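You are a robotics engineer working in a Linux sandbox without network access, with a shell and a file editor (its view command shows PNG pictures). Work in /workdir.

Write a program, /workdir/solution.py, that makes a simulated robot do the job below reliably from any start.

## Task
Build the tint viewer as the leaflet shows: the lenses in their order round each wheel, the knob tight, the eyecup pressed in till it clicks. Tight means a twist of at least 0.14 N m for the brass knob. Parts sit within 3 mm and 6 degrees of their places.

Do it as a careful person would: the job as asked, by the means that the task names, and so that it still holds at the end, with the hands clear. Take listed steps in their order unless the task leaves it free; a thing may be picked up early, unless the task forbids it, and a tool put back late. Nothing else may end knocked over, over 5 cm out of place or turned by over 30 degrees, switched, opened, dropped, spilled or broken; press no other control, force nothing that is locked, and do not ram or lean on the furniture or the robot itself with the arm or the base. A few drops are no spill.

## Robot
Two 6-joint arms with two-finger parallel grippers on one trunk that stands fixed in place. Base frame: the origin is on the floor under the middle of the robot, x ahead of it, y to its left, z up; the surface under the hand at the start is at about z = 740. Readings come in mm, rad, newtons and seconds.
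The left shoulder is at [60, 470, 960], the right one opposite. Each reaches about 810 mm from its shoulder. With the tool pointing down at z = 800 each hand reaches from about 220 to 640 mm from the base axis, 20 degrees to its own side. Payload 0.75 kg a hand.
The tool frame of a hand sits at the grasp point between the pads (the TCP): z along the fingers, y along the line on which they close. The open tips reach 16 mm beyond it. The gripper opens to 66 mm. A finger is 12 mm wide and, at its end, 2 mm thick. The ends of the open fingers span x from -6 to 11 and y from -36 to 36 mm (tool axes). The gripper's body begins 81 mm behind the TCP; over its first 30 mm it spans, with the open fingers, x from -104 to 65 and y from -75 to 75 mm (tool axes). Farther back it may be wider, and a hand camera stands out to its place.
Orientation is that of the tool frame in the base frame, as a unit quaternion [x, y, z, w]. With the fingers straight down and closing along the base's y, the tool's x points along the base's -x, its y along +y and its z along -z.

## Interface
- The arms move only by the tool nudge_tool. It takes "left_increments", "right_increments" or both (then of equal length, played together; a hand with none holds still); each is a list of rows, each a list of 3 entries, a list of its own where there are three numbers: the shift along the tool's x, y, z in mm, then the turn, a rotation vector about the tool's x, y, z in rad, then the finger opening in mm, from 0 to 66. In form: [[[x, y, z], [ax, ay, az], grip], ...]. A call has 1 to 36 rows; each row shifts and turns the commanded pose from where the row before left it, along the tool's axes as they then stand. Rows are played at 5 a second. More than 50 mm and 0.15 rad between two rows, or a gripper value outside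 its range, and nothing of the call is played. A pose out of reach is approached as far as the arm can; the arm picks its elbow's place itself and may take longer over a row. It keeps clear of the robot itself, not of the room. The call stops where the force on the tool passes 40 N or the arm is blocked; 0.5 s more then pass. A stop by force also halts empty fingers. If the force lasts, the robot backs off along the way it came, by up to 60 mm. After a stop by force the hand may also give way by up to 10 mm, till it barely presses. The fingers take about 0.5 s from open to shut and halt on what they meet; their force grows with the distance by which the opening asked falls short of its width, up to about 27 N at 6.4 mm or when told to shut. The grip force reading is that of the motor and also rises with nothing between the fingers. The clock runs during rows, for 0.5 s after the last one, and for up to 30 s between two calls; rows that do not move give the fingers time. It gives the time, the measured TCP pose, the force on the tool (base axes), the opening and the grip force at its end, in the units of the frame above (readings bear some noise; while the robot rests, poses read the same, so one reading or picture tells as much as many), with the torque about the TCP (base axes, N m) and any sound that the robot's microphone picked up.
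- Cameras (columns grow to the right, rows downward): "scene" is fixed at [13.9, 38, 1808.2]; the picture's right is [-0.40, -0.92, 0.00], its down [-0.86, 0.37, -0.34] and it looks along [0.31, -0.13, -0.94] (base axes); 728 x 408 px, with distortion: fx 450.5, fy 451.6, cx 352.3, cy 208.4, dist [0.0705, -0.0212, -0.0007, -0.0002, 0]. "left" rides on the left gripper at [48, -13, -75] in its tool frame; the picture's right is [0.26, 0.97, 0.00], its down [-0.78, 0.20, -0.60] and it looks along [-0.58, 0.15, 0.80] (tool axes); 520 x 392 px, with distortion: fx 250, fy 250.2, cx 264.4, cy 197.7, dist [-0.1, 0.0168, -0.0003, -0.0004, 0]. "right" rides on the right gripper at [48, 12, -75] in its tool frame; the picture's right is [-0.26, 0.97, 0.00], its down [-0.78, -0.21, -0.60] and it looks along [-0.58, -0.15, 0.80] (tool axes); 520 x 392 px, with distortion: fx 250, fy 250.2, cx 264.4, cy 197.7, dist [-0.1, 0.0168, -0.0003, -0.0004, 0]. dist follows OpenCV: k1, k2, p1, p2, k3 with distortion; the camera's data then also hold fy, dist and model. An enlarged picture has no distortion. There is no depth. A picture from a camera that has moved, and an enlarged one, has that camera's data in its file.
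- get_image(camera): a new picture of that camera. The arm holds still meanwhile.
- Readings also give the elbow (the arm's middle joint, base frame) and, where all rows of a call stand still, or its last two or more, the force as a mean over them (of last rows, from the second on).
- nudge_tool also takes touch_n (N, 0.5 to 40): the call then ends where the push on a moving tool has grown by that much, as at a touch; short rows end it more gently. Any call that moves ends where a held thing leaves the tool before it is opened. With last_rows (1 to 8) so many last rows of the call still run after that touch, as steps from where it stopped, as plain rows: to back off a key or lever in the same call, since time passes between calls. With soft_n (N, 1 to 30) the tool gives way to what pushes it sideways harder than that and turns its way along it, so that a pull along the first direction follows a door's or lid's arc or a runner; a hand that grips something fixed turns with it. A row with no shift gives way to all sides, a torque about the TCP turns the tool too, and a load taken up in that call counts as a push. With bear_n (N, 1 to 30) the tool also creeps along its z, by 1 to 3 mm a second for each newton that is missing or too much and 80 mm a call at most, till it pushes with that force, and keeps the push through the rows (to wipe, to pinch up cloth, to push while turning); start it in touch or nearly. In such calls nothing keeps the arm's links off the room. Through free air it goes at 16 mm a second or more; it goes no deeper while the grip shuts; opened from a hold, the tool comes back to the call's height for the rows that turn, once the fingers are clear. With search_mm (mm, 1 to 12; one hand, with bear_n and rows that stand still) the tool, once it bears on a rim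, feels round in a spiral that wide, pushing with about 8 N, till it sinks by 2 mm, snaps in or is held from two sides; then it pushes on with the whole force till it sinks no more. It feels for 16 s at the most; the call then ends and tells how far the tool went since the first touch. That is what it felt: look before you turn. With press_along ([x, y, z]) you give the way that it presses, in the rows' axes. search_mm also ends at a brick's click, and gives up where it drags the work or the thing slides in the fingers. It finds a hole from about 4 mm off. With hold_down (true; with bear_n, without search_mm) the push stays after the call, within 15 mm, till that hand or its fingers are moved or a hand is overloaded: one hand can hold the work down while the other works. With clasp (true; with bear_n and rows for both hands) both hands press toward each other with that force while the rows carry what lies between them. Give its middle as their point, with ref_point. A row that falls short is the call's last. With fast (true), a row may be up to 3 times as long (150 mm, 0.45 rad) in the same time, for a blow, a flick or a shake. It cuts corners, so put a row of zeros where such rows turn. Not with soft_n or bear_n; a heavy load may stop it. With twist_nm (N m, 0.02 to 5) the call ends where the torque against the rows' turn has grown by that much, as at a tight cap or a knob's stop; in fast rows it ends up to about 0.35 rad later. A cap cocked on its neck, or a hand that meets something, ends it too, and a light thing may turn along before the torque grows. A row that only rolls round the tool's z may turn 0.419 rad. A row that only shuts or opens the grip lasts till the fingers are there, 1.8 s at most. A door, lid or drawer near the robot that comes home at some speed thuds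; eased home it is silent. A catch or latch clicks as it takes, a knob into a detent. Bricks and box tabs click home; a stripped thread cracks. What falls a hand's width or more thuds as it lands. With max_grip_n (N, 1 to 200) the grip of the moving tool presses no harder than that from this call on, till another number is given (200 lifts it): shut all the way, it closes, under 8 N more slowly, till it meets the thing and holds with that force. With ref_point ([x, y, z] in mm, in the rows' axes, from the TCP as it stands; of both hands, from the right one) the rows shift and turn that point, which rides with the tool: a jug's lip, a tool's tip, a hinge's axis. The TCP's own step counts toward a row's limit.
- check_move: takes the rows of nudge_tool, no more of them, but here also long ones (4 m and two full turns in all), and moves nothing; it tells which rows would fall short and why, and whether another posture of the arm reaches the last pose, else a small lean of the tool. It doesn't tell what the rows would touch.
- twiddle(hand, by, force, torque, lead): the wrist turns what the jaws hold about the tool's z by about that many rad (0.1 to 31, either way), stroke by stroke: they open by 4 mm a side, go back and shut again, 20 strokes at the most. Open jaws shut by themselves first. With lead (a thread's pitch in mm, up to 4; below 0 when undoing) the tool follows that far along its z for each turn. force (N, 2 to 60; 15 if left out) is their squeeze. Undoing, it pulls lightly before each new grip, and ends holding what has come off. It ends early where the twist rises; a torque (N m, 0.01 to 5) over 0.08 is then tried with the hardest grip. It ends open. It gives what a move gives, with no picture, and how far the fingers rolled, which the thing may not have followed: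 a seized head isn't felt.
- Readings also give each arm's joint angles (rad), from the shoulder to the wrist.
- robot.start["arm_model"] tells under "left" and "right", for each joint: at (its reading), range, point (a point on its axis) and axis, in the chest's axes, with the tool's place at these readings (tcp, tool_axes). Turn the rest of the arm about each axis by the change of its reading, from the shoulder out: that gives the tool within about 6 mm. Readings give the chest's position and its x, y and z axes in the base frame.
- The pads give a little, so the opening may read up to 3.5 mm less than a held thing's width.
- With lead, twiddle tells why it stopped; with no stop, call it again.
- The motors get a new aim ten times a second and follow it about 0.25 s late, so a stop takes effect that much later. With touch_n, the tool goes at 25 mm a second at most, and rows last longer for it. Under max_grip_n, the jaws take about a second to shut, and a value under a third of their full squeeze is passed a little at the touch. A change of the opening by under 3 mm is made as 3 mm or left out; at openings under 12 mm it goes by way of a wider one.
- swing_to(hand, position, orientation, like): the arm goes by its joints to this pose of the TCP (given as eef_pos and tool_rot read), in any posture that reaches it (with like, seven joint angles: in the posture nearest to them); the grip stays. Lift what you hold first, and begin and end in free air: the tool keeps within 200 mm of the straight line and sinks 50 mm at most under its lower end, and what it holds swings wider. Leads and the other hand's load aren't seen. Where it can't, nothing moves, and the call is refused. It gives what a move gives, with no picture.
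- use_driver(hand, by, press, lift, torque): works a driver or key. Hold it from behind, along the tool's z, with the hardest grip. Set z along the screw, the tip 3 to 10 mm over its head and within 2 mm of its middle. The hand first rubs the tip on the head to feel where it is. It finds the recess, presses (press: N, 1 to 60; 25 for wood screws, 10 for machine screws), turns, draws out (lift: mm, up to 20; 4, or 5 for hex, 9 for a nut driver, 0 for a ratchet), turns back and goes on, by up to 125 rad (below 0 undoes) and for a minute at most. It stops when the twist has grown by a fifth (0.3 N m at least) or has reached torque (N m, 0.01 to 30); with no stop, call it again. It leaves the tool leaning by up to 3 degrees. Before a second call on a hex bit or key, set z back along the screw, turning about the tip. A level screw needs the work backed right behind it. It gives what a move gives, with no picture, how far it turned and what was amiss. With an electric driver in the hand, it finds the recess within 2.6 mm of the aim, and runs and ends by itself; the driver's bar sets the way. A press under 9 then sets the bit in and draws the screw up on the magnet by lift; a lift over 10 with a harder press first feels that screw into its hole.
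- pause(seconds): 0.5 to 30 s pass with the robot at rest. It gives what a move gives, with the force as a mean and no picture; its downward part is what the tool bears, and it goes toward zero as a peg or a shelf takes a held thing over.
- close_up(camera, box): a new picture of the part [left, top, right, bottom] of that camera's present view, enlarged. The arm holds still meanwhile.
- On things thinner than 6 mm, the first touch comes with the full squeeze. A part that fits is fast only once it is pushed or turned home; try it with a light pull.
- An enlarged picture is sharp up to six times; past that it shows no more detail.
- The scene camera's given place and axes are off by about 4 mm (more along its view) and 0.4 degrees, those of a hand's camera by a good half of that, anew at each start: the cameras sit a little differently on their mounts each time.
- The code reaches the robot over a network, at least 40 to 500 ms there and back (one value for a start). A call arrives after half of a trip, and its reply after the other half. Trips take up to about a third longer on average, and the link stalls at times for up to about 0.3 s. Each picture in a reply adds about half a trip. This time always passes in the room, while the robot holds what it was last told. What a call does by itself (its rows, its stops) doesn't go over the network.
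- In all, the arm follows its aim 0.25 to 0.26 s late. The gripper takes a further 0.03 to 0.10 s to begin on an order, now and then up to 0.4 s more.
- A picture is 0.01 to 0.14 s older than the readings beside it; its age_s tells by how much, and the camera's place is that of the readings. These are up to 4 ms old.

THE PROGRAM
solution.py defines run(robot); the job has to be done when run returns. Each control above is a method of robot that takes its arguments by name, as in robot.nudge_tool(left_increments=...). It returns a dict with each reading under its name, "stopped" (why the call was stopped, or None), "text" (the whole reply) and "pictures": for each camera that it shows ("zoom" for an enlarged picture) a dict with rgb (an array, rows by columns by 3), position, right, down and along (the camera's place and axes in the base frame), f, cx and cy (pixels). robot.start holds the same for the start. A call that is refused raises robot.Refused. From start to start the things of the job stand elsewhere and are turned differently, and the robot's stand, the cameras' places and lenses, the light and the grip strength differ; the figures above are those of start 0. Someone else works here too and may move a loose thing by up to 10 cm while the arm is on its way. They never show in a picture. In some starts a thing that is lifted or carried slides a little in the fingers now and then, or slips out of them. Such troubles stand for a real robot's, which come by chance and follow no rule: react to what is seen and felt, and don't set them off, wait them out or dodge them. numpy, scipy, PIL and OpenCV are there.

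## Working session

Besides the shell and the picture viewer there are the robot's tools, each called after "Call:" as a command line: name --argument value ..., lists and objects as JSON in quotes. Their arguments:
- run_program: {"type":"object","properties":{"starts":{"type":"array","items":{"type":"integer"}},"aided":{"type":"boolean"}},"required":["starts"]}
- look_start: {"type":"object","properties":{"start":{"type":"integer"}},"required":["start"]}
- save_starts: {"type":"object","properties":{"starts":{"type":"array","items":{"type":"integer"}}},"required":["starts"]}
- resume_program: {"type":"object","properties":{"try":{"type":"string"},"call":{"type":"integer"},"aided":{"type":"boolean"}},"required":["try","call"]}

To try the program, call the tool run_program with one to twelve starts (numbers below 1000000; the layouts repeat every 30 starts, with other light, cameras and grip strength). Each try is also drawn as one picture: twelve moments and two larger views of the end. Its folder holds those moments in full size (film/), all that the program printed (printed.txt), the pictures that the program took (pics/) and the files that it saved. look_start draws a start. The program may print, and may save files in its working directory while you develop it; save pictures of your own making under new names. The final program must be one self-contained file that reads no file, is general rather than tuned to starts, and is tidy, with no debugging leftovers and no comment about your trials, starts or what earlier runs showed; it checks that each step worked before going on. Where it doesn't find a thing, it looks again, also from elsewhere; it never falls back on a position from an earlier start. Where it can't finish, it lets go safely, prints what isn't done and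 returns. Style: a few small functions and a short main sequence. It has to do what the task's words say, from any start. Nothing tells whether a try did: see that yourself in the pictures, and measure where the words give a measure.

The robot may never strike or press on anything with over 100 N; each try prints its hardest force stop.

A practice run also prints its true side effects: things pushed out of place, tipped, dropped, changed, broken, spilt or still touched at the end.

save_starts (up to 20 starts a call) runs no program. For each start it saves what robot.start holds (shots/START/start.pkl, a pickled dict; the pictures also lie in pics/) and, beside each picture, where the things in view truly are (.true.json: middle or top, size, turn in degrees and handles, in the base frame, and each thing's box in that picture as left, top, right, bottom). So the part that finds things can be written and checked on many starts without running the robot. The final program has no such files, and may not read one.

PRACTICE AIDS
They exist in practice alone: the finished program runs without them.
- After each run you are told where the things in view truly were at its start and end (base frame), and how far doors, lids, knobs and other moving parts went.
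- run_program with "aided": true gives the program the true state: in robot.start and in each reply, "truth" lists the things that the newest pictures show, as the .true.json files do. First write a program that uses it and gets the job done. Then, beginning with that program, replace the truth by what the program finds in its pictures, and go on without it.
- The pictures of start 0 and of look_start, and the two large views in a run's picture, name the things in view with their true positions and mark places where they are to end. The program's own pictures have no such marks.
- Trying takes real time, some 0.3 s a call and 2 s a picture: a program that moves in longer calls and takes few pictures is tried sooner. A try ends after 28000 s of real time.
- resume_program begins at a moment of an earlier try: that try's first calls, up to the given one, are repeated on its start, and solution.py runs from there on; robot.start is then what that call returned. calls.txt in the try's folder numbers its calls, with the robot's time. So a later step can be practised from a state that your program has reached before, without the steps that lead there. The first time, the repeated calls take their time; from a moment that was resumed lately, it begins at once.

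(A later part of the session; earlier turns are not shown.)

Call:
run_program --starts '[180,181,184,186,188,190,192,194,195,197,198,199]'

```text
start 180: the program ran to its end; ended at 1478 s after 901 calls; force stops 0; side effects: none; picture: runs/044_start180/film.png
truly, at the start (base frame, mm): tint viewer base middle [463.0, -158.0, 787.0], turned -91.0 degrees; white spacer middle [289.0, 34.0, 755.0], turned -90.0 degrees; white spacer middle [359.0, 34.0, 755.0], turned -90.0 degrees; white spacer middle [289.0, -294.0, 755.0], turned -90.0 degrees; lens wheel middle [483.0, 180.0, 754.0], turned -90.0 degrees; red tint lens middle [357.0, -424.0, 752.0], turned -90.0 degrees; orange tint lens middle [271.0, 295.0, 747.0], turned -6.0 degrees; yellow tint lens middle [287.0, -356.0, 752.0], turned -90.0 degrees; green tint lens middle [357.0, 96.0, 752.0], turned -90.0 degrees; brown tint lens middle [287.0, 164.0, 752.0], turned -90.0 degrees; grey tint lens middle [413.0, -291.0, 752.0], turned -158.0 degrees; lens wheel middle [483.0, -440.0, 754.0], turned -90.0 degrees; blue tint lens middle [357.0, 232.0, 752.0], turned -90.0 degrees; teal tint lens middle [269.0, -550.0, 749.0], turned 10.0 degrees; cream tint lens middle [357.0, 164.0, 752.0], turned -90.0 degrees; pink tint lens middle [356.0, -497.0, 752.0], turned -91.0 degrees
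truly, at the end (base frame, mm): tint viewer base middle [305.0, -101.0, 787.0], turned -103.0 degrees; white spacer middle [286.0, -97.0, 760.0], turned -97.0 degrees; white spacer middle [286.0, -97.0, 786.0], turned -106.0 degrees; lens wheel middle [286.0, -97.0, 773.0], turned -102.0 degrees; orange tint lens middle [250.0, -137.0, 771.0], turned 159.0 degrees; yellow tint lens middle [303.0, -148.0, 771.0], turned -13.0 degrees; green tint lens middle [339.0, -108.0, 771.0], turned 1.0 degrees; brown tint lens middle [323.0, -57.0, 771.0], turned -162.0 degrees; grey tint lens middle [270.0, -45.0, 771.0], turned -54.0 degrees; lens wheel middle [286.0, -97.0, 799.0], turned -43.0 degrees; blue tint lens middle [233.0, -85.0, 797.0], turned -44.0 degrees; teal tint lens middle [250.0, -136.0, 797.0], turned 164.0 degrees; cream tint lens middle [302.0, -148.0, 797.0], turned -77.0 degrees; pink tint lens middle [339.0, -109.0, 797.0], turned -13.0 degrees; purple tint lens middle [322.0, -57.0, 797.0], turned -27.0 degrees; black tint lens middle [270.0, -45.0, 797.0], turned -118.0 degrees
[289] grey lens: it is not where it was
[897] The tint viewer is built.
[901] real 2162 s, cpu 197 s

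start 181: the program ran to its end; ended at 1434 s after 890 calls; force stops 0; side effects: none; picture: runs/044_start181/film.png
truly, at the start (base frame, mm): tint viewer base middle [460.0, -31.0, 787.0], turned 82.0 degrees; white spacer middle [339.0, 134.0, 755.0], turned -90.0 degrees; white spacer middle [409.0, 134.0, 755.0], turned -90.0 degrees; white spacer middle [339.0, -194.0, 755.0], turned -90.0 degrees; lens wheel middle [533.0, 280.0, 754.0], turned -90.0 degrees; red tint lens middle [407.0, -324.0, 752.0], turned -90.0 degrees; orange tint lens middle [337.0, 332.0, 752.0], turned -90.0 degrees; yellow tint lens middle [337.0, -256.0, 752.0], turned -90.0 degrees; green tint lens middle [407.0, 196.0, 752.0], turned -90.0 degrees; brown tint lens middle [337.0, 264.0, 752.0], turned -90.0 degrees; grey tint lens middle [407.0, -392.0, 752.0], turned -90.0 degrees; lens wheel middle [533.0, -340.0, 754.0], turned -90.0 degrees; blue tint lens middle [407.0, 332.0, 752.0], turned -90.0 degrees; teal tint lens middle [337.0, -392.0, 752.0], turned -90.0 degrees; cream tint lens middle [407.0, 264.0, 752.0], turned -90.0 degrees; pink tint lens middle [406.0, -217.0, 752.0], turned -12.0 degrees
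truly, at the end (base frame, mm): tint viewer base middle [359.0, -42.0, 787.0], turned 76.0 degrees; white spacer middle [378.0, -46.0, 812.0], turned -69.0 degrees; white spacer middle [378.0, -46.0, 786.0], turned -106.0 degrees; white spacer middle [378.0, -46.0, 760.0], turned -90.0 degrees; lens wheel middle [378.0, -47.0, 799.0], turned -103.0 degrees; orange tint lens middle [415.0, -7.0, 771.0], turned -72.0 degrees; yellow tint lens middle [363.0, 5.0, 771.0], turned -74.0 degrees; green tint lens middle [326.0, -33.0, 771.0], turned -91.0 degrees; brown tint lens middle [341.0, -86.0, 771.0], turned -92.0 degrees; grey tint lens middle [393.0, -98.0, 771.0], turned -29.0 degrees; lens wheel middle [378.0, -46.0, 773.0], turned -44.0 degrees; blue tint lens middle [431.0, -59.0, 797.0], turned -57.0 degrees; teal tint lens middle [415.0, -8.0, 797.0], turned 91.0 degrees; cream tint lens middle [362.0, 5.0, 797.0], turned -135.0 degrees; pink tint lens middle [325.0, -35.0, 797.0], turned -40.0 degrees; black tint lens middle [394.0, -99.0, 797.0], turned -16.0 degrees
[232] green lens: it is not where it was
[886] The tint viewer is built.
[890] real 2158 s, cpu 193 s

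start 184: the program ran to its end; ended at 1494 s after 849 calls; force stops 0; side effects: none; picture: runs/044_start184/film.png
truly, at the start (base frame, mm): tint viewer base middle [459.0, -62.0, 787.0], turned -98.0 degrees; white spacer middle [337.0, 91.0, 755.0], turned -90.0 degrees; white spacer middle [407.0, 91.0, 755.0], turned -90.0 degrees; white spacer middle [339.0, -244.0, 755.0], turned -90.0 degrees; lens wheel middle [531.0, 238.0, 754.0], turned -90.0 degrees; red tint lens middle [407.0, -374.0, 752.0], turned -90.0 degrees; orange tint lens middle [316.0, 293.0, 752.0], turned -180.0 degrees; yellow tint lens middle [337.0, -306.0, 752.0], turned -90.0 degrees; green tint lens middle [405.0, 153.0, 752.0], turned -90.0 degrees; brown tint lens middle [335.0, 221.0, 752.0], turned -90.0 degrees; grey tint lens middle [407.0, -442.0, 752.0], turned -90.0 degrees; lens wheel middle [533.0, -390.0, 754.0], turned -90.0 degrees; blue tint lens middle [405.0, 289.0, 752.0], turned -90.0 degrees; teal tint lens middle [321.0, -452.0, 752.0], turned 158.0 degrees; cream tint lens middle [405.0, 221.0, 752.0], turned -90.0 degrees; pink tint lens middle [407.0, -306.0, 752.0], turned -90.0 degrees
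truly, at the end (base frame, mm): tint viewer base middle [359.0, -45.0, 787.0], turned -96.0 degrees; white spacer middle [339.0, -43.0, 760.0], turned -111.0 degrees; white spacer middle [339.0, -43.0, 786.0], turned -95.0 degrees; lens wheel middle [339.0, -43.0, 773.0], turned -98.0 degrees; orange tint lens middle [306.0, -86.0, 771.0], turned 4.0 degrees; yellow tint lens middle [360.0, -92.0, 771.0], turned -20.0 degrees; green tint lens middle [393.0, -50.0, 771.0], turned -95.0 degrees; brown tint lens middle [372.0, 0.0, 771.0], turned -157.0 degrees; grey tint lens middle [319.0, 7.0, 771.0], turned 67.0 degrees; lens wheel middle [339.0, -43.0, 799.0], turned -35.0 degrees; blue tint lens middle [285.0, -38.0, 797.0], turned -34.0 degrees; teal tint lens middle [308.0, -87.0, 797.0], turned -9.0 degrees; cream tint lens middle [362.0, -92.0, 797.0], turned 177.0 degrees; pink tint lens middle [393.0, -48.0, 797.0], turned -94.0 degrees; purple tint lens middle [370.0, 1.0, 797.0], turned -32.0 degrees; black tint lens middle [316.0, 6.0, 797.0], turned -111.0 degrees
[532] teal lens: the right arm stopped: stopped in row 1 (right hand): the held thing left the tool; the commanded pose is now the measured one
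[845] The tint viewer is built.
[849] real 2206 s, cpu 162 s

start 186: the program ran to its end; ended at 1780 s after 1051 calls; force stops 0; side effects: none; picture: runs/044_start186/film.png
truly, at the start (base frame, mm): tint viewer base middle [448.0, 49.0, 787.0], turned -87.0 degrees; white spacer middle [339.0, 234.0, 755.0], turned -90.0 degrees; white spacer middle [409.0, 234.0, 755.0], turned -90.0 degrees; white spacer middle [339.0, -94.0, 755.0], turned -90.0 degrees; lens wheel middle [533.0, 380.0, 754.0], turned -90.0 degrees; red tint lens middle [407.0, -224.0, 752.0], turned -90.0 degrees; orange tint lens middle [337.0, 307.0, 752.0], turned -94.0 degrees; yellow tint lens middle [337.0, -156.0, 752.0], turned -90.0 degrees; green tint lens middle [407.0, 296.0, 752.0], turned -90.0 degrees; brown tint lens middle [337.0, 364.0, 752.0], turned -90.0 degrees; grey tint lens middle [407.0, -292.0, 752.0], turned -90.0 degrees; lens wheel middle [533.0, -240.0, 754.0], turned -90.0 degrees; blue tint lens middle [407.0, 432.0, 752.0], turned -90.0 degrees; teal tint lens middle [319.0, -299.0, 752.0], turned 3.0 degrees; cream tint lens middle [407.0, 364.0, 752.0], turned -90.0 degrees; pink tint lens middle [407.0, -156.0, 752.0], turned -90.0 degrees
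truly, at the end (base frame, mm): tint viewer base middle [344.0, 36.0, 787.0], turned -92.0 degrees; white spacer middle [324.0, 37.0, 786.0], turned -113.0 degrees; white spacer middle [324.0, 36.0, 812.0], turned -124.0 degrees; lens wheel middle [324.0, 37.0, 799.0], turned -153.0 degrees; orange tint lens middle [295.0, -10.0, 771.0], turned -157.0 degrees; yellow tint lens middle [349.0, -11.0, 771.0], turned -33.0 degrees; green tint lens middle [378.0, 34.0, 771.0], turned -92.0 degrees; brown tint lens middle [352.0, 82.0, 771.0], turned 178.0 degrees; grey tint lens middle [298.0, 84.0, 771.0], turned -62.0 degrees; lens wheel middle [324.0, 36.0, 773.0], turned -32.0 degrees; blue tint lens middle [270.0, 39.0, 797.0], turned -35.0 degrees; teal tint lens middle [294.0, -9.0, 797.0], turned 44.0 degrees; cream tint lens middle [348.0, -12.0, 797.0], turned -139.0 degrees; pink tint lens middle [378.0, 34.0, 797.0], turned -107.0 degrees; purple tint lens middle [353.0, 82.0, 797.0], turned -123.0 degrees; black tint lens middle [299.0, 85.0, 797.0], turned -37.0 degrees
[594] wheel: it does not get into its seat
[620] wheel: it had to be set down again
[1047] The tint viewer is built.
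[1051] real 2720 s, cpu 216 s

start 188: the program ran to its end; ended at 1645 s after 895 calls; force stops 0; side effects: none; picture: runs/044_start188/film.png
truly, at the start (base frame, mm): tint viewer base middle [475.0, -73.0, 787.0], turned -77.0 degrees; white spacer middle [332.0, 96.0, 755.0], turned -92.0 degrees; white spacer middle [402.0, 94.0, 755.0], turned -92.0 degrees; white spacer middle [339.0, -244.0, 755.0], turned -90.0 degrees; lens wheel middle [530.0, 237.0, 754.0], turned -92.0 degrees; red tint lens middle [407.0, -374.0, 752.0], turned -90.0 degrees; orange tint lens middle [335.0, 294.0, 752.0], turned -92.0 degrees; yellow tint lens middle [337.0, -306.0, 752.0], turned -90.0 degrees; green tint lens middle [401.0, 156.0, 752.0], turned -92.0 degrees; brown tint lens middle [333.0, 226.0, 752.0], turned -92.0 degrees; grey tint lens middle [390.0, -454.0, 752.0], turned -179.0 degrees; lens wheel middle [533.0, -390.0, 754.0], turned -90.0 degrees; blue tint lens middle [405.0, 292.0, 752.0], turned -92.0 degrees; teal tint lens middle [337.0, -442.0, 752.0], turned -90.0 degrees; cream tint lens middle [403.0, 224.0, 752.0], turned -92.0 degrees; pink tint lens middle [407.0, -306.0, 752.0], turned -90.0 degrees
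truly, at the end (base frame, mm): tint viewer base middle [365.0, -59.0, 787.0], turned -85.0 degrees; white spacer middle [345.0, -60.0, 760.0], turned -86.0 degrees; white spacer middle [345.0, -60.0, 786.0], turned -121.0 degrees; lens wheel middle [345.0, -60.0, 773.0], turned -143.0 degrees; orange tint lens middle [323.0, -110.0, 771.0], turned 109.0 degrees; yellow tint lens middle [377.0, -104.0, 771.0], turned -9.0 degrees; green tint lens middle [398.0, -54.0, 771.0], turned -114.0 degrees; brown tint lens middle [366.0, -11.0, 771.0], turned -144.0 degrees; grey tint lens middle [313.0, -17.0, 771.0], turned -20.0 degrees; lens wheel middle [344.0, -60.0, 799.0], turned -26.0 degrees; blue tint lens middle [291.0, -64.0, 797.0], turned -177.0 degrees; cream tint lens middle [375.0, -105.0, 797.0], turned -178.0 degrees; purple tint lens middle [368.0, -12.0, 797.0], turned -95.0 degrees; black tint lens middle [314.0, -16.0, 797.0], turned -102.0 degrees; blue bridge plate middle [392.0, -56.0, 819.0], turned -85.0 degrees; brass knob middle [345.0, -61.0, 831.0], turned 75.0 degrees
[285] grey lens: it is not where it was
[891] The tint viewer is built.
[895] real 2285 s, cpu 204 s

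start 190: the program ran to its end; ended at 1301 s after 770 calls; force stops 0; side effects: none; picture: runs/044_start190/film.png
truly, at the start (base frame, mm): tint viewer base middle [426.0, 21.0, 787.0], turned -179.0 degrees; white spacer middle [289.0, 184.0, 755.0], turned -90.0 degrees; white spacer middle [359.0, 184.0, 755.0], turned -90.0 degrees; white spacer middle [289.0, -144.0, 755.0], turned -90.0 degrees; lens wheel middle [483.0, 330.0, 754.0], turned -90.0 degrees; red tint lens middle [357.0, -274.0, 752.0], turned -90.0 degrees; orange tint lens middle [343.0, 444.0, 747.0], turned -8.0 degrees; yellow tint lens middle [287.0, -206.0, 752.0], turned -90.0 degrees; green tint lens middle [357.0, 246.0, 752.0], turned -90.0 degrees; brown tint lens middle [271.0, 322.0, 752.0], turned 53.0 degrees; grey tint lens middle [357.0, -342.0, 752.0], turned -90.0 degrees; lens wheel middle [483.0, -290.0, 754.0], turned -90.0 degrees; blue tint lens middle [357.0, 382.0, 752.0], turned -90.0 degrees; teal tint lens middle [281.0, -355.0, 752.0], turned 7.0 degrees; cream tint lens middle [357.0, 314.0, 752.0], turned -90.0 degrees; pink tint lens middle [357.0, -206.0, 752.0], turned -90.0 degrees
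truly, at the end (base frame, mm): tint viewer base middle [325.0, 3.0, 787.0], turned -164.0 degrees; white spacer middle [320.0, 22.0, 786.0], turned -94.0 degrees; white spacer middle [320.0, 22.0, 812.0], turned -102.0 degrees; white spacer middle [320.0, 22.0, 760.0], turned -73.0 degrees; lens wheel middle [320.0, 22.0, 799.0], turned -103.0 degrees; orange tint lens middle [268.0, 35.0, 771.0], turned 67.0 degrees; yellow tint lens middle [283.0, -17.0, 771.0], turned -103.0 degrees; green tint lens middle [334.0, -30.0, 771.0], turned -104.0 degrees; brown tint lens middle [372.0, 9.0, 771.0], turned 82.0 degrees; grey tint lens middle [357.0, 60.0, 771.0], turned 48.0 degrees; lens wheel middle [320.0, 22.0, 773.0], turned -44.0 degrees; blue tint lens middle [304.0, 73.0, 797.0], turned -87.0 degrees; teal tint lens middle [267.0, 34.0, 797.0], turned -94.0 degrees; cream tint lens middle [283.0, -18.0, 797.0], turned -14.0 degrees; pink tint lens middle [336.0, -29.0, 797.0], turned -57.0 degrees; purple tint lens middle [372.0, 11.0, 797.0], turned -104.0 degrees
[766] The tint viewer is built.
[770] real 1968 s, cpu 122 s

start 192: the program ran to its end; ended at 1385 s after 762 calls; force stops 0; side effects: none; picture: runs/044_start192/film.png
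truly, at the start (base frame, mm): tint viewer base middle [505.0, -57.0, 787.0], turned -91.0 degrees; white spacer middle [339.0, 84.0, 755.0], turned -90.0 degrees; white spacer middle [409.0, 84.0, 755.0], turned -90.0 degrees; white spacer middle [339.0, -244.0, 755.0], turned -90.0 degrees; lens wheel middle [533.0, 230.0, 754.0], turned -90.0 degrees; red tint lens middle [407.0, -374.0, 752.0], turned -90.0 degrees; orange tint lens middle [337.0, 282.0, 752.0], turned -90.0 degrees; yellow tint lens middle [337.0, -306.0, 752.0], turned -90.0 degrees; green tint lens middle [407.0, 146.0, 752.0], turned -90.0 degrees; brown tint lens middle [337.0, 214.0, 752.0], turned -90.0 degrees; grey tint lens middle [407.0, -442.0, 752.0], turned -90.0 degrees; lens wheel middle [533.0, -390.0, 754.0], turned -90.0 degrees; blue tint lens middle [407.0, 282.0, 752.0], turned -90.0 degrees; teal tint lens middle [315.0, -451.0, 752.0], turned 93.0 degrees; cream tint lens middle [407.0, 214.0, 752.0], turned -90.0 degrees; pink tint lens middle [407.0, -306.0, 752.0], turned -90.0 degrees
truly, at the end (base frame, mm): tint viewer base middle [352.0, -47.0, 787.0], turned -88.0 degrees; white spacer middle [333.0, -47.0, 760.0], turned -103.0 degrees; white spacer middle [332.0, -47.0, 786.0], turned -102.0 degrees; white spacer middle [333.0, -47.0, 812.0], turned -75.0 degrees; lens wheel middle [332.0, -47.0, 773.0], turned -150.0 degrees; orange tint lens middle [306.0, -94.0, 771.0], turned 118.0 degrees; yellow tint lens middle [360.0, -93.0, 771.0], turned -15.0 degrees; green tint lens middle [386.0, -46.0, 771.0], turned -57.0 degrees; brown tint lens middle [359.0, 0.0, 771.0], turned -150.0 degrees; grey tint lens middle [305.0, 0.0, 771.0], turned 75.0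 degrees; lens wheel middle [332.0, -47.0, 799.0], turned -27.0 degrees; blue tint lens middle [278.0, -50.0, 797.0], turned -27.0 degrees; teal tint lens middle [308.0, -95.0, 797.0], turned -130.0 degrees; cream tint lens middle [362.0, -92.0, 797.0], turned -56.0 degrees; pink tint lens middle [386.0, -44.0, 797.0], turned -88.0 degrees; purple tint lens middle [357.0, 1.0, 797.0], turned -28.0 degrees
[622] bridge: it does not go down
[758] The tint viewer is built.
[762] real 2092 s, cpu 126 s

start 194: the program ran to its end; ended at 1309 s after 801 calls; force stops 0; side effects: none; picture: runs/044_start194/film.png
truly, at the start (base frame, mm): tint viewer base middle [477.0, -37.0, 787.0], turned -79.0 degrees; white spacer middle [279.0, 153.0, 755.0], turned -96.0 degrees; white spacer middle [349.0, 147.0, 755.0], turned -96.0 degrees; white spacer middle [289.0, -196.0, 755.0], turned -91.0 degrees; lens wheel middle [487.0, 280.0, 754.0], turned -96.0 degrees; red tint lens middle [355.0, -327.0, 752.0], turned -91.0 degrees; orange tint lens middle [276.0, 366.0, 752.0], turned -144.0 degrees; yellow tint lens middle [286.0, -258.0, 752.0], turned -91.0 degrees; green tint lens middle [353.0, 208.0, 752.0], turned -96.0 degrees; brown tint lens middle [298.0, 274.0, 752.0], turned -110.0 degrees; grey tint lens middle [355.0, -395.0, 752.0], turned -91.0 degrees; lens wheel middle [481.0, -344.0, 754.0], turned -91.0 degrees; blue tint lens middle [366.0, 344.0, 752.0], turned -96.0 degrees; teal tint lens middle [285.0, -394.0, 752.0], turned -91.0 degrees; cream tint lens middle [360.0, 276.0, 752.0], turned -96.0 degrees; pink tint lens middle [356.0, -259.0, 752.0], turned -91.0 degrees
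truly, at the end (base frame, mm): tint viewer base middle [345.0, -20.0, 787.0], turned -85.0 degrees; white spacer middle [325.0, -22.0, 786.0], turned -94.0 degrees; white spacer middle [325.0, -22.0, 760.0], turned -100.0 degrees; lens wheel middle [325.0, -22.0, 773.0], turned -145.0 degrees; orange tint lens middle [302.0, -71.0, 771.0], turned 34.0 degrees; yellow tint lens middle [356.0, -66.0, 771.0], turned -25.0 degrees; green tint lens middle [379.0, -17.0, 771.0], turned -70.0 degrees; brown tint lens middle [348.0, 27.0, 771.0], turned 178.0 degrees; grey tint lens middle [294.0, 22.0, 771.0], turned 6.0 degrees; lens wheel middle [325.0, -22.0, 799.0], turned -25.0 degrees; blue tint lens middle [272.0, -26.0, 797.0], turned -167.0 degrees; cream tint lens middle [357.0, -66.0, 797.0], turned 163.0 degrees; pink tint lens middle [379.0, -17.0, 797.0], turned -86.0 degrees; purple tint lens middle [348.0, 27.0, 797.0], turned -40.0 degrees; black tint lens middle [294.0, 23.0, 797.0], turned -106.0 degrees; blue bridge plate middle [372.0, -18.0, 819.0], turned -85.0 degrees
[797] The tint viewer is built.
[801] real 2051 s, cpu 131 s

start 195: the program ran to its end; ended at 1182 s after 766 calls; force stops 0; side effects: none; picture: runs/044_start195/film.png
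truly, at the start (base frame, mm): tint viewer base middle [480.0, -27.0, 787.0], turned -96.0 degrees; white spacer middle [389.0, 134.0, 755.0], turned -90.0 degrees; white spacer middle [459.0, 134.0, 755.0], turned -90.0 degrees; white spacer middle [389.0, -194.0, 755.0], turned -90.0 degrees; lens wheel middle [583.0, 280.0, 754.0], turned -90.0 degrees; red tint lens middle [449.0, -202.0, 752.0], turned -176.0 degrees; orange tint lens middle [387.0, 332.0, 752.0], turned -90.0 degrees; yellow tint lens middle [387.0, -256.0, 752.0], turned -90.0 degrees; green tint lens middle [457.0, 196.0, 752.0], turned -90.0 degrees; brown tint lens middle [389.0, 273.0, 752.0], turned -92.0 degrees; grey tint lens middle [457.0, -392.0, 752.0], turned -90.0 degrees; lens wheel middle [583.0, -340.0, 754.0], turned -90.0 degrees; blue tint lens middle [457.0, 332.0, 752.0], turned -90.0 degrees; teal tint lens middle [387.0, -392.0, 752.0], turned -90.0 degrees; cream tint lens middle [457.0, 264.0, 752.0], turned -90.0 degrees; pink tint lens middle [457.0, -256.0, 752.0], turned -90.0 degrees
truly, at the end (base frame, mm): tint viewer base middle [409.0, -55.0, 787.0], turned -93.0 degrees; white spacer middle [389.0, -54.0, 786.0], turned -104.0 degrees; white spacer middle [389.0, -54.0, 812.0], turned -107.0 degrees; white spacer middle [389.0, -54.0, 760.0], turned -78.0 degrees; lens wheel middle [389.0, -54.0, 799.0], turned -154.0 degrees; red tint lens middle [335.0, -52.0, 771.0], turned 152.0 degrees; orange tint lens middle [359.0, -100.0, 771.0], turned -83.0 degrees; yellow tint lens middle [414.0, -102.0, 771.0], turned -20.0 degrees; green tint lens middle [443.0, -57.0, 771.0], turned -123.0 degrees; brown tint lens middle [418.0, -9.0, 771.0], turned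 130.0 degrees; grey tint lens middle [364.0, -6.0, 771.0], turned -4.0 degrees; lens wheel middle [389.0, -54.0, 773.0], turned -33.0 degrees; blue tint lens middle [335.0, -51.0, 797.0], turned -35.0 degrees; cream tint lens middle [413.0, -103.0, 797.0], turned 177.0 degrees; pink tint lens middle [442.0, -57.0, 797.0], turned -92.0 degrees; purple tint lens middle [418.0, -10.0, 797.0], turned -126.0 degrees
[762] The tint viewer is built.
[766] real 1837 s, cpu 132 s

start 197: the program ran to its end; ended at 1498 s after 920 calls; force stops 0; side effects: none; picture: runs/044_start197/film.png
truly, at the start (base frame, mm): tint viewer base middle [495.0, -15.0, 787.0], turned 82.0 degrees; white spacer middle [389.0, 134.0, 755.0], turned -90.0 degrees; white spacer middle [459.0, 134.0, 755.0], turned -90.0 degrees; white spacer middle [388.0, -203.0, 755.0], turned -89.0 degrees; lens wheel middle [583.0, 280.0, 754.0], turned -90.0 degrees; red tint lens middle [457.0, -332.0, 752.0], turned -89.0 degrees; orange tint lens middle [386.0, 392.0, 749.0], turned -145.0 degrees; yellow tint lens middle [386.0, -265.0, 752.0], turned -89.0 degrees; green tint lens middle [457.0, 196.0, 752.0], turned -90.0 degrees; brown tint lens middle [379.0, 279.0, 752.0], turned -162.0 degrees; grey tint lens middle [458.0, -400.0, 752.0], turned -89.0 degrees; lens wheel middle [583.0, -347.0, 754.0], turned -89.0 degrees; blue tint lens middle [457.0, 332.0, 752.0], turned -90.0 degrees; teal tint lens middle [388.0, -401.0, 752.0], turned -89.0 degrees; cream tint lens middle [457.0, 264.0, 752.0], turned -90.0 degrees; pink tint lens middle [456.0, -264.0, 752.0], turned -89.0 degrees
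truly, at the end (base frame, mm): tint viewer base middle [410.0, -60.0, 787.0], turned 68.0 degrees; white spacer middle [429.0, -67.0, 812.0], turned -53.0 degrees; white spacer middle [429.0, -68.0, 786.0], turned -61.0 degrees; white spacer middle [429.0, -68.0, 760.0], turned -84.0 degrees; lens wheel middle [429.0, -67.0, 799.0], turned -110.0 degrees; orange tint lens middle [472.0, -36.0, 771.0], turned 58.0 degrees; yellow tint lens middle [423.0, -14.0, 771.0], turned -67.0 degrees; green tint lens middle [379.0, -46.0, 771.0], turned -115.0 degrees; brown tint lens middle [385.0, -100.0, 771.0], turned 176.0 degrees; grey tint lens middle [434.0, -122.0, 771.0], turned -38.0 degrees; lens wheel middle [428.0, -68.0, 773.0], turned -54.0 degrees; blue tint lens middle [479.0, -86.0, 797.0], turned -9.0 degrees; teal tint lens middle [470.0, -33.0, 797.0], turned 42.0 degrees; cream tint lens middle [419.0, -15.0, 797.0], turned -124.0 degrees; pink tint lens middle [378.0, -49.0, 797.0], turned -125.0 degrees; purple tint lens middle [387.0, -102.0, 797.0], turned -51.0 degrees
[499] purple lens: it is not where it was
[914] The tint viewer is built.
[920] real 2249 s, cpu 202 s

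start 198: the program ran to its end; ended at 1517 s after 975 calls; force stops 0; side effects: none; picture: runs/044_start198/film.png
truly, at the start (base frame, mm): tint viewer base middle [501.0, -114.0, 787.0], turned -83.0 degrees; white spacer middle [389.0, 34.0, 755.0], turned -90.0 degrees; white spacer middle [459.0, 34.0, 755.0], turned -90.0 degrees; white spacer middle [389.0, -294.0, 755.0], turned -90.0 degrees; lens wheel middle [583.0, 180.0, 754.0], turned -90.0 degrees; red tint lens middle [457.0, -424.0, 752.0], turned -90.0 degrees; orange tint lens middle [387.0, 232.0, 752.0], turned -90.0 degrees; yellow tint lens middle [387.0, -356.0, 752.0], turned -90.0 degrees; green tint lens middle [457.0, 96.0, 752.0], turned -90.0 degrees; brown tint lens middle [387.0, 164.0, 752.0], turned -90.0 degrees; grey tint lens middle [457.0, -492.0, 752.0], turned -90.0 degrees; lens wheel middle [583.0, -440.0, 754.0], turned -90.0 degrees; blue tint lens middle [457.0, 232.0, 752.0], turned -90.0 degrees; teal tint lens middle [455.0, -552.0, 747.0], turned 175.0 degrees; cream tint lens middle [457.0, 164.0, 752.0], turned -90.0 degrees; pink tint lens middle [447.0, -300.0, 752.0], turned 75.0 degrees
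truly, at the end (base frame, mm): tint viewer base middle [403.0, -105.0, 787.0], turned -89.0 degrees; white spacer middle [384.0, -105.0, 760.0], turned -104.0 degrees; white spacer middle [383.0, -105.0, 786.0], turned -75.0 degrees; white spacer middle [383.0, -105.0, 812.0], turned -73.0 degrees; lens wheel middle [383.0, -105.0, 773.0], turned -89.0 degrees; orange tint lens middle [357.0, -153.0, 771.0], turned -44.0 degrees; yellow tint lens middle [411.0, -152.0, 771.0], turned -1.0 degrees; green tint lens middle [437.0, -104.0, 771.0], turned 41.0 degrees; brown tint lens middle [409.0, -58.0, 771.0], turned -62.0 degrees; grey tint lens middle [355.0, -59.0, 771.0], turned 76.0 degrees; lens wheel middle [383.0, -105.0, 799.0], turned -29.0 degrees; blue tint lens middle [329.0, -106.0, 797.0], turned -88.0 degrees; teal tint lens middle [357.0, -152.0, 797.0], turned -19.0 degrees; cream tint lens middle [411.0, -152.0, 797.0], turned -16.0 degrees; pink tint lens middle [437.0, -105.0, 797.0], turned 74.0 degrees; purple tint lens middle [410.0, -59.0, 797.0], turned 123.0 degrees
[254] green lens: it does not show in the fingers
[971] The tint viewer is built.
[975] real 2205 s, cpu 217 s

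start 199: the program ran to its end; ended at 1255 s after 749 calls; force stops 0; side effects: none; picture: runs/044_start199/film.png
truly, at the start (base frame, mm): tint viewer base middle [550.0, -20.0, 787.0], turned -86.0 degrees; white spacer middle [389.0, 134.0, 755.0], turned -90.0 degrees; white spacer middle [459.0, 134.0, 755.0], turned -90.0 degrees; white spacer middle [386.0, -195.0, 755.0], turned -88.0 degrees; lens wheel middle [583.0, 280.0, 754.0], turned -90.0 degrees; red tint lens middle [459.0, -322.0, 752.0], turned -88.0 degrees; orange tint lens middle [387.0, 332.0, 752.0], turned -90.0 degrees; yellow tint lens middle [386.0, -257.0, 752.0], turned -88.0 degrees; green tint lens middle [457.0, 196.0, 752.0], turned -90.0 degrees; brown tint lens middle [369.0, 266.0, 752.0], turned 20.0 degrees; grey tint lens middle [461.0, -390.0, 752.0], turned -88.0 degrees; lens wheel middle [585.0, -333.0, 754.0], turned -88.0 degrees; blue tint lens middle [457.0, 332.0, 752.0], turned -90.0 degrees; teal tint lens middle [371.0, -408.0, 752.0], turned -136.0 degrees; cream tint lens middle [449.0, 257.0, 752.0], turned 128.0 degrees; pink tint lens middle [456.0, -254.0, 752.0], turned -88.0 degrees
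truly, at the end (base frame, mm): tint viewer base middle [405.0, -57.0, 787.0], turned -84.0 degrees; white spacer middle [385.0, -59.0, 786.0], turned -130.0 degrees; lens wheel middle [385.0, -58.0, 799.0], turned -144.0 degrees; orange tint lens middle [362.0, -107.0, 771.0], turned -70.0 degrees; yellow tint lens middle [416.0, -103.0, 771.0], turned -8.0 degrees; green tint lens middle [439.0, -55.0, 771.0], turned -11.0 degrees; brown tint lens middle [409.0, -10.0, 771.0], turned 115.0 degrees; grey tint lens middle [354.0, -14.0, 771.0], turned 74.0 degrees; lens wheel middle [385.0, -59.0, 773.0], turned -26.0 degrees; blue tint lens middle [331.0, -65.0, 797.0], turned -22.0 degrees; teal tint lens middle [363.0, -108.0, 797.0], turned -68.0 degrees; cream tint lens middle [417.0, -102.0, 797.0], turned 165.0 degrees; pink tint lens middle [438.0, -52.0, 797.0], turned -80.0 degrees; purple tint lens middle [407.0, -9.0, 797.0], turned -36.0 degrees; black tint lens middle [353.0, -15.0, 797.0], turned -114.0 degrees; blue bridge plate middle [432.0, -54.0, 819.0], turned -84.0 degrees
[745] The tint viewer is built.
[749] real 1842 s, cpu 124 s
```

```bash
cd /workdir; awk -F'[][ ]' '$2>=405 && $2<=680' runs/044_start186/dbg.txt | grep -v "settle\|grip 0" | cut -c1-250
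```

```text
[409 668s]   work [ 0.1  0.3 -0.4] [0.  0.  0.1] post 0.1 wheel 6.3 [0.74, 0.49]
[413 676s]   grip 39 gap 39.2 [ 0.6 -0.5  1.7] [0. 0. 0.]
[417 681s]   work [-0.  -0.2 -2.9] [-0.  -0.1 -0. ] post -0.3 wheel -0.1 [0.71, 0.81]
[417 681s] == checkpoint step 15 wheel
[417 681s] route left lean 0.0 facing 0 -59 from [533. 381. 745.] to [330.  30. 787.] 
[419 686s]   sight WHEEL [-0.4  0.1  0.4] [-0.  -0.  -0.1] 0.93
[427 696s]   sight WHEEL [-0.3  0.1 -0. ] [-0.  0.  0.] 0.91
[431 707s]   hold True [-0.2 -0.7  0.3] [-0.1 -0.1 -0.2] 0.77 gap 29.4
[432 707s]   work [-0.6  0.4  0.1] [ 0.   0.  -0.1] post 0.0 wheel -0.1 [0.83, 0.0]
[441 725s]   lower 48>46.6(0.5) 42>41.3(0.6) 36>35.4(0.1) 30>30.0(0.6) 24>24.4(0.5) 18>18.4(0.8) 6>7.8(0.7) -2>3.2(1.3) W-2>3.2(1.4) | [ 0.8 -1.1  3.2] [-0.   0.1 -0.2]
[443 728s]   grip 39 gap 39.2 [-0.3  0.8  0. ] [ 0.2  0.1 -0. ]
[446 731s]   sight WHEEL [ 0.7 -1.2  3.2] [-0.  -0.  -0.1] 0.76
[446 731s] route left lean 0.0 facing -59 -59 from [331.  29. 790.] to [330.  30. 787.] 
[448 733s]   sight WHEEL [-0.1  0.1 -0.1] [-0.  -0.   0.1] 0.7
[456 743s]   sight WHEEL [-0.   0.1  0.1] [-0. -0. -0.] 0.83
[462 751s]   hold True [ 0.6 -0.2  0. ] [-0.  -0.1 -0.3] 0.76 gap 29.4
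[463 751s]   work [-0.  -0.2  0.1] [0.  0.  0.3] post 0.0 wheel 0.1 [0.8, 0.0]
[472 769s]   lower 48>49.0(0.4) 42>43.0(0.6) 36>36.9(0.6) 30>31.2(0.6) 24>25.4(0.6) 18>18.5(0.4) 6>6.4(0.7) -2>3.3(1.2) W-2>3.2(1.5) | [ 0.9 -1.2  3.2] [ 0.   0.1 -0. ]
[474 772s]   grip 39 gap 39.2 [ 0.3  0.1 -0. ] [ 0.1 -0.1 -0. ]
[477 775s]   sight WHEEL [ 0.8 -1.   3.1] [-0. -0. -0.] 0.75
[477 775s] route left lean 0.0 facing -59 -59 from [331.  29. 790.] to [330.  30. 787.] 
[479 777s]   sight WHEEL [-0.2  0.  -0.1] [-0. -0.  0.] 0.72
[485 784s]   sight WHEEL [ 0.2 -0.1 -0.1] [-0. -0.  0.] 0.84
[491 792s]   hold True [0.4 0.1 0.1] [-0.  -0.1 -0.4] 0.75 gap 29.4
[492 792s]   work [-0.2  0.1  0. ] [0.  0.  0.1] post 0.0 wheel 0.2 [0.81, 0.12]
[501 811s]   lower 48>47.6(0.7) 42>42.6(0.3) 36>36.4(0.6) 30>30.4(0.6) 24>25.4(0.7) 18>19.6(0.6) 6>8.1(0.7) -2>3.2(0.8) W-2>3.3(1.3) | [ 0.8 -1.   3.3] [-0.2 -0.2 -0.2]
[503 814s]   grip 39 gap 39.2 [-0.2  0.7 -0. ] [ 0.2  0.1 -0.1]
[506 817s]   sight WHEEL [ 1.  -1.1  3.1] [-0.  -0.  -0.1] 0.75
[506 817s] route left lean 0.0 facing -59 -59 from [331.  29. 790.] to [330.  30. 787.] 
[508 819s]   sight WHEEL [-0.2 -0.1 -0. ] [-0. -0. -0.] 0.72
[514 826s]   sight WHEEL [ 0.1  0.  -0. ] [-0. -0.  0.] 0.83
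[520 834s]   hold True [-0.1 -0.1 -0. ] [ 0. -0. -0.] 0.77 gap 29.4
[521 834s]   work [-0.1 -0.3 -0.1] [ 0.   0.  -0.2] post 0.0 wheel 0.0 [0.81, 0.0]
[530 853s]   lower 48>48.1(0.7) 42>42.6(0.8) 36>37.9(0.5) 30>30.0(0.7) 24>25.3(0.8) 18>19.5(0.6) 6>8.4(0.7) -2>3.3(0.8) W-2>3.4(1.3) | [ 0.9 -1.   3.4] [-0.2 -0.1  0.3]
[532 856s]   grip 39 gap 39.2 [0.3 0.3 1.6] [0.2 0.1 0. ]
[535 858s]   sight WHEEL [ 1.1 -0.8  3.1] [-0.  -0.   0.4] 0.75
[535 858s] route left lean 0.0 facing -58 -59 from [331.  29. 790.] to [329.  30. 787.] 
[537 860s]   sight WHEEL [-0.1 -0.1  0.1] [-0. -0.  0.] 0.75
[543 868s]   sight WHEEL [0.  0.  0.1] [-0. -0.  0.] 0.82
[549 876s]   hold True [ 0.2 -0.1  0. ] [ 0.  -0.1  0. ] 0.76 gap 29.4
[550 876s]   work [0.1 0.1 0.1] [0.  0.  0.2] post 0.0 wheel 0.3 [0.8, 0.0]
[559 894s]   lower 48>49.4(1.0) 42>41.6(0.7) 36>37.4(0.4) 30>31.4(0.6) 24>25.2(0.9) 18>19.8(0.4) 6>6.3(0.9) -2>3.2(1.4) W-2>3.3(1.3) | [ 1.  -0.9  3.3] [-0.1 -0.1  0.3]
[561 897s]   grip 39 gap 39.2 [ 0.2  0.1 -0. ] [ 0.  -0.   0.1]
[564 900s]   sight WHEEL [ 1.  -0.8  3.2] [-0.  -0.   0.3] 0.73
[564 900s] route left lean 0.0 facing -58 -59 from [331.  29. 790.] to [330.  30. 787.] 
[566 902s]   sight WHEEL [-0.1 -0.3 -0.1] [-0. -0. -0.] 0.73
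[572 910s]   sight WHEEL [0.1 0.1 0.3] [-0. -0.  0.] 0.83
[578 918s]   hold True [ 0.   0.3 -0.2] [-0.  -0.  -0.2] 0.81 gap 29.4
[579 918s]   work [-0.1 -0.   0. ] [0.  0.  0.3] post 0.0 wheel 0.6 [0.8, 0.0]
[589 937s]   lower 48>49.9(1.3) 48>47.3(1.0) 42>43.1(0.5) 36>38.2(0.4) 30>31.5(0.4) 24>24.9(0.5) 18>19.9(0.5) 6>7.3(0.7) -2>3.1(1.1) W-2>3.2(1.3) | [ 1.  -0.7  3.2] [-0.2  0.  -0. ]
[591 940s]   grip 39 gap 39.2 [-0.3 -0.4  0.1] [-0.1  0.1 -0.2]
[594 943s]   sight WHEEL [ 0.9 -0.9  3. ] [-0.  -0.  -0.2] 0.75
[594 943s] !! wheel: it does not get into its seat
[602 952s]   sight WHEEL [ 0.2  0.1 -0.1] [-0. -0.  0.] 0.74
[608 959s]   sight WHEEL [-0.1  0.1  0.3] [-0. -0. -0.] 0.83
[618 978s]   grip 39 gap 39.2 [-0.1 -0.2  0. ] [-0.1  0.   0. ]
[620 980s] !! wheel: it had to be set down again
[628 991s] inspect WHEEL [329.  30. 787.] 0.49 
[630 1003s] tray [5.3 0.3 0. ] [ 0.   0.  -0.1] 0.74
[633 1010s] tray [-1.1 -0.4  0. ] [0.  0.  0.1] 0.68
[633 1010s] scan [520. 366. 745.] (0, True, 0.55)
[638 1043s] inspect WHEEL [520. 366. 745.] 0.96 + [520. 367. 748.] tilt 0.0
[641 1050s]   work [0.  0.2 0.5] [ 0.   0.  -0.2] post -0.1 wheel 0.5 [0.68, 0.79]
[642 1050s]   sight LENS [-0.6 -0.2  0.8] [ 0. -0. -0.] 0.88
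[642 1050s] -- again orange lens
[645 1060s]   work [ 0.3  0.1 -0.5] [0.  0.  0.2] post 0.0 wheel 0.7 [0.72, 0.77]
[646 1060s]   sight LENS [-0.4  0.4  1.2] [ 0. -0. -0.] 0.89
[646 1060s] -- again green lens
[648 1064s]   work [-0.1 -0.2  0. ] [ 0.  0. -0.] post -0.0 wheel 0.6 [0.72, 0.77]
[649 1064s]   sight LENS [-0.6  0.6  1.4] [ 0. -0. -0.] 0.94
[649 1064s] -- again brown lens
[651 1068s]   work [-0.  -0.   0.1] [ 0.  0. -0.] post -0.0 wheel 0.7 [0.73, 0.77]
[652 1068s]   sight LENS [-0.1  0.6  0.9] [-0. -0. -0.] 0.96
[652 1068s] -- again red lens
[655 1078s]   work [-0.2  0.2  0.2] [ 0.   0.  -0.2] post 0.0 wheel 0.5 [0.68, 0.76]
[656 1078s]   sight LENS [-0.6 -0.3  1. ] [ 0. -0. -0.] 0.95
[656 1078s] -- again yellow lens
[659 1088s]   work [ 0.5 -0.1 -0.4] [0.  0.  0.2] post -0.0 wheel 0.7 [0.7, 0.79]
[660 1088s]   sight LENS [-0.2  0.4  1. ] [ 0. -0. -0.] 0.89
[660 1088s] -- again grey lens
[660 1088s] route left lean 0.0 facing -15 -59 from [520. 367. 746.] to [330.  30. 787.] 
[662 1094s]   sight WHEEL [-0.1 -0.1 -0.3] [-0. -0. -0.] 0.92
[668 1102s]   sight WHEEL [-0.1 -0.1  0. ] [-0.  0. -0.] 0.91
[672 1112s]   hold True [0.5 0.1 0.2] [-0.6 -0.5 -0.2] 0.75 gap 29.4
[673 1112s]   work [-0.5  0.3  0.3] [ 0.  0. -0.] post 0.0 wheel 0.7 [0.8, 0.0]
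```

```bash
cd /workdir && awk -F'[][ ]' '$2>=595 && $2<=645' runs/044_start192/dbg.txt | cut -c1-250; echo; awk -F'[][ ]' '$2>=228 && $2<=300' runs/044_start198/dbg.txt | cut -c1-200
```

```text
[596 1045s] tray [-2.3  0.3  0. ] [ 0.   0.  -0.2] 0.68
[598 1049s]   work [ 0.6  0.1 -0.7] [0.  0.  0.1] post -0.1 wheel 1.7 [0.74, 0.82]
[598 1049s] == checkpoint step 24 bridge
[598 1049s] route left lean 0.21 facing 0 0 from [547.  78. 754.] to [384. -50. 816.] 
[601 1063s]   sight BRIDGE [-0.1  0.5  1. ] [-0.  0.  0.] 0.8
[606 1070s]   settle 0 [ 0.2  1.1 -0.5] [-0.1 -0.1  0.2]
[607 1070s]   sight BRIDGE [ 0.2  0.1 -0.3] [ 0.   0.  -0.1] 0.83
[608 1073s]   grip 0 gap 45.1 [-0.2 -0.  -0.7] [ 0.1  0.1 -0.1]
[611 1078s]   hold True [-0.8  0.5  0.6] [-0.  -0.  -0.9] 0.84 gap 45.1
[612 1078s]   work [-0.2  0.2 -0.1] [ 0.  0. -0.] post 0.0 wheel 1.7 [0.58, 0.23]
[613 1082s]   settle 0 [ 0.9 -0.4  0.2] [ 0.1  0.3 -0.1]
[622 1120s] !! bridge: it does not go down
[622 1120s]   lower failed 22>22.2(1.0) 16>19.1(1.8) W16>14.4(1.4) 10>11.7(1.2) 4>7.5(1.0) W4>6.0(0.7) -2>6.1(0.5) W-2>4.8(0.6) W-2>4.9(0.9) W-2>4.5(0.9)
[628 1127s] route left lean 0.21 facing 1 2 from [384. -52. 842.] to [384. -50. 816.] 
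[630 1128s]   hold True [-0.7  0.2 -1. ] [-0.1  3.2  0.5] 0.84 gap 45.1
[631 1128s]   work [ 0.3 -0.2 -0. ] [ 0.  0. -0.] post 0.0 wheel 1.7 [0.59, 0.15]
[632 1133s]   settle 0 [0.1 0.4 0.5] [-0.2  0.2 -0.1]
[637 1145s]   lower 22>22.5(0.4) 16>16.2(0.9) 10>11.5(1.0) 4>7.9(0.9) W4>1.9(0.9) -2>1.7(0.9) | [-0.7 -0.4  1.7] [-0.   0.  -0.1]
[639 1148s]   grip 55 gap 55.3 [-0.1 -0.   0. ] [-0.  0.  0.]
[642 1151s]   sight BRIDGE [-0.  -0.6  0.5] [ 0.   0.  -0.1] 0.73
[642 1151s] == checkpoint step 25 knob
[642 1151s] route right lean 0.0 facing 30 60 from [ 402. -250.  745.] to [330. -50. 829.] 
[645 1159s]   sight KNOB [-0.8  0.7 -0.2] [-0.  0.  0.] 0.87

[230 360s]   sight WHEEL [ 0.4 -0.7 -0.2] [ 0.  -0.   0.3] 0.81
[230 360s] == checkpoint step 7 green lens
[230 360s] route right lean 0.6 facing 60 0 from [457.  99. 746.] to [ 441. -100.  765.] 
[233 371s]   sight LENS [-0.8 -2.1  0.2] [ 0. -0. -0.] 0.95
[238 377s]   settle 0 [-0.4 -0.3 -1.1] [-0.1 -0.   0.3]
[239 377s]   sight LENS [ 0.2 -0.1 -0.4] [ 0. -0. -0.] 0.84
[240 379s]   grip 0 gap 38.4 [ 0.3  0.6 -0.2] [ 0. -0.  0.]
[243 385s]   hold False [-0.1  0.1 -0.1] [ 0. -0. -0.] 0.6 gap 38.4
[245 393s]   hold False [0.1 0.1 0. ] [ 0.  0. -0.] 0.51 gap 38.4
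[252 413s]   grip 49 gap 49.2 [0.8 0.5 0.3] [ 0.1 -0.4  0.1]
[254 416s] !! green lens: it does not show in the fingers
[262 425s] inspect LENS [ 441. -100.  765.] 0.38 
[265 438s] tray [-0.9 -1.2  0. ] [0.  0.  0.1] 0.75
[268 445s] tray [-4.8  0.1  0. ] [0. 0. 0.] 0.73
[268 445s] scan [ 623. -139.  745.] (0, True, 0.55)
[272 459s] inspect LENS [ 620. -139.  745.] 0.92 + [ 622. -138.  748.] tilt 0.0
[274 463s]   sight LENS [ 0.2 -0.1  0.3] [ 0. -0. -0.] 0.92
[276 465s]   sight LENS [ 0.3  0.  -0.2] [0. 0. 0.] 0.91
[278 468s]   sight LENS [ 0.1  0.4 -0.1] [ 0. -0. -0.] 0.9
[280 469s]   sight LENS [-0.1  0.2 -0. ] [ 0.  0. -0.] 0.9
[282 472s]   sight LENS [0.1 0.2 0.2] [ 0. -0.  0.] 0.97
[284 473s]   sight LENS [0.2 0.1 0. ] [ 0. -0. -0.] 0.93
[286 477s]   sight LENS [0.2 0.  0.4] [-0. -0.  0.] 0.92
[289 484s]   sight LENS [-0.6 -1.3  0.1] [ 0. -0.  0.] 0.88
[291 487s]   sight LENS [-0.9 -1.8 -0.1] [ 0. -0.  0.] 0.89
[293 490s]   sight LENS [-1.  -1.2  0. ] [ 0. -0.  0.] 0.95
[295 493s]   sight LENS [-1.5 -1.5  0.1] [-0. -0. -0.] 0.92
[297 496s]   sight LENS [-1.1 -1.1 -0.2] [ 0.  0. -0.] 0.9
[297 496s] names green:r:622,-138:68,166,91
[297 496s] route right lean 0.4 facing 30 166 from [ 622. -138.  741.] to [ 441. -100.  765.] 
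[300 504s]   sight LENS [0.  0.  0.1] [-0. -0.  0.] 0.95
```

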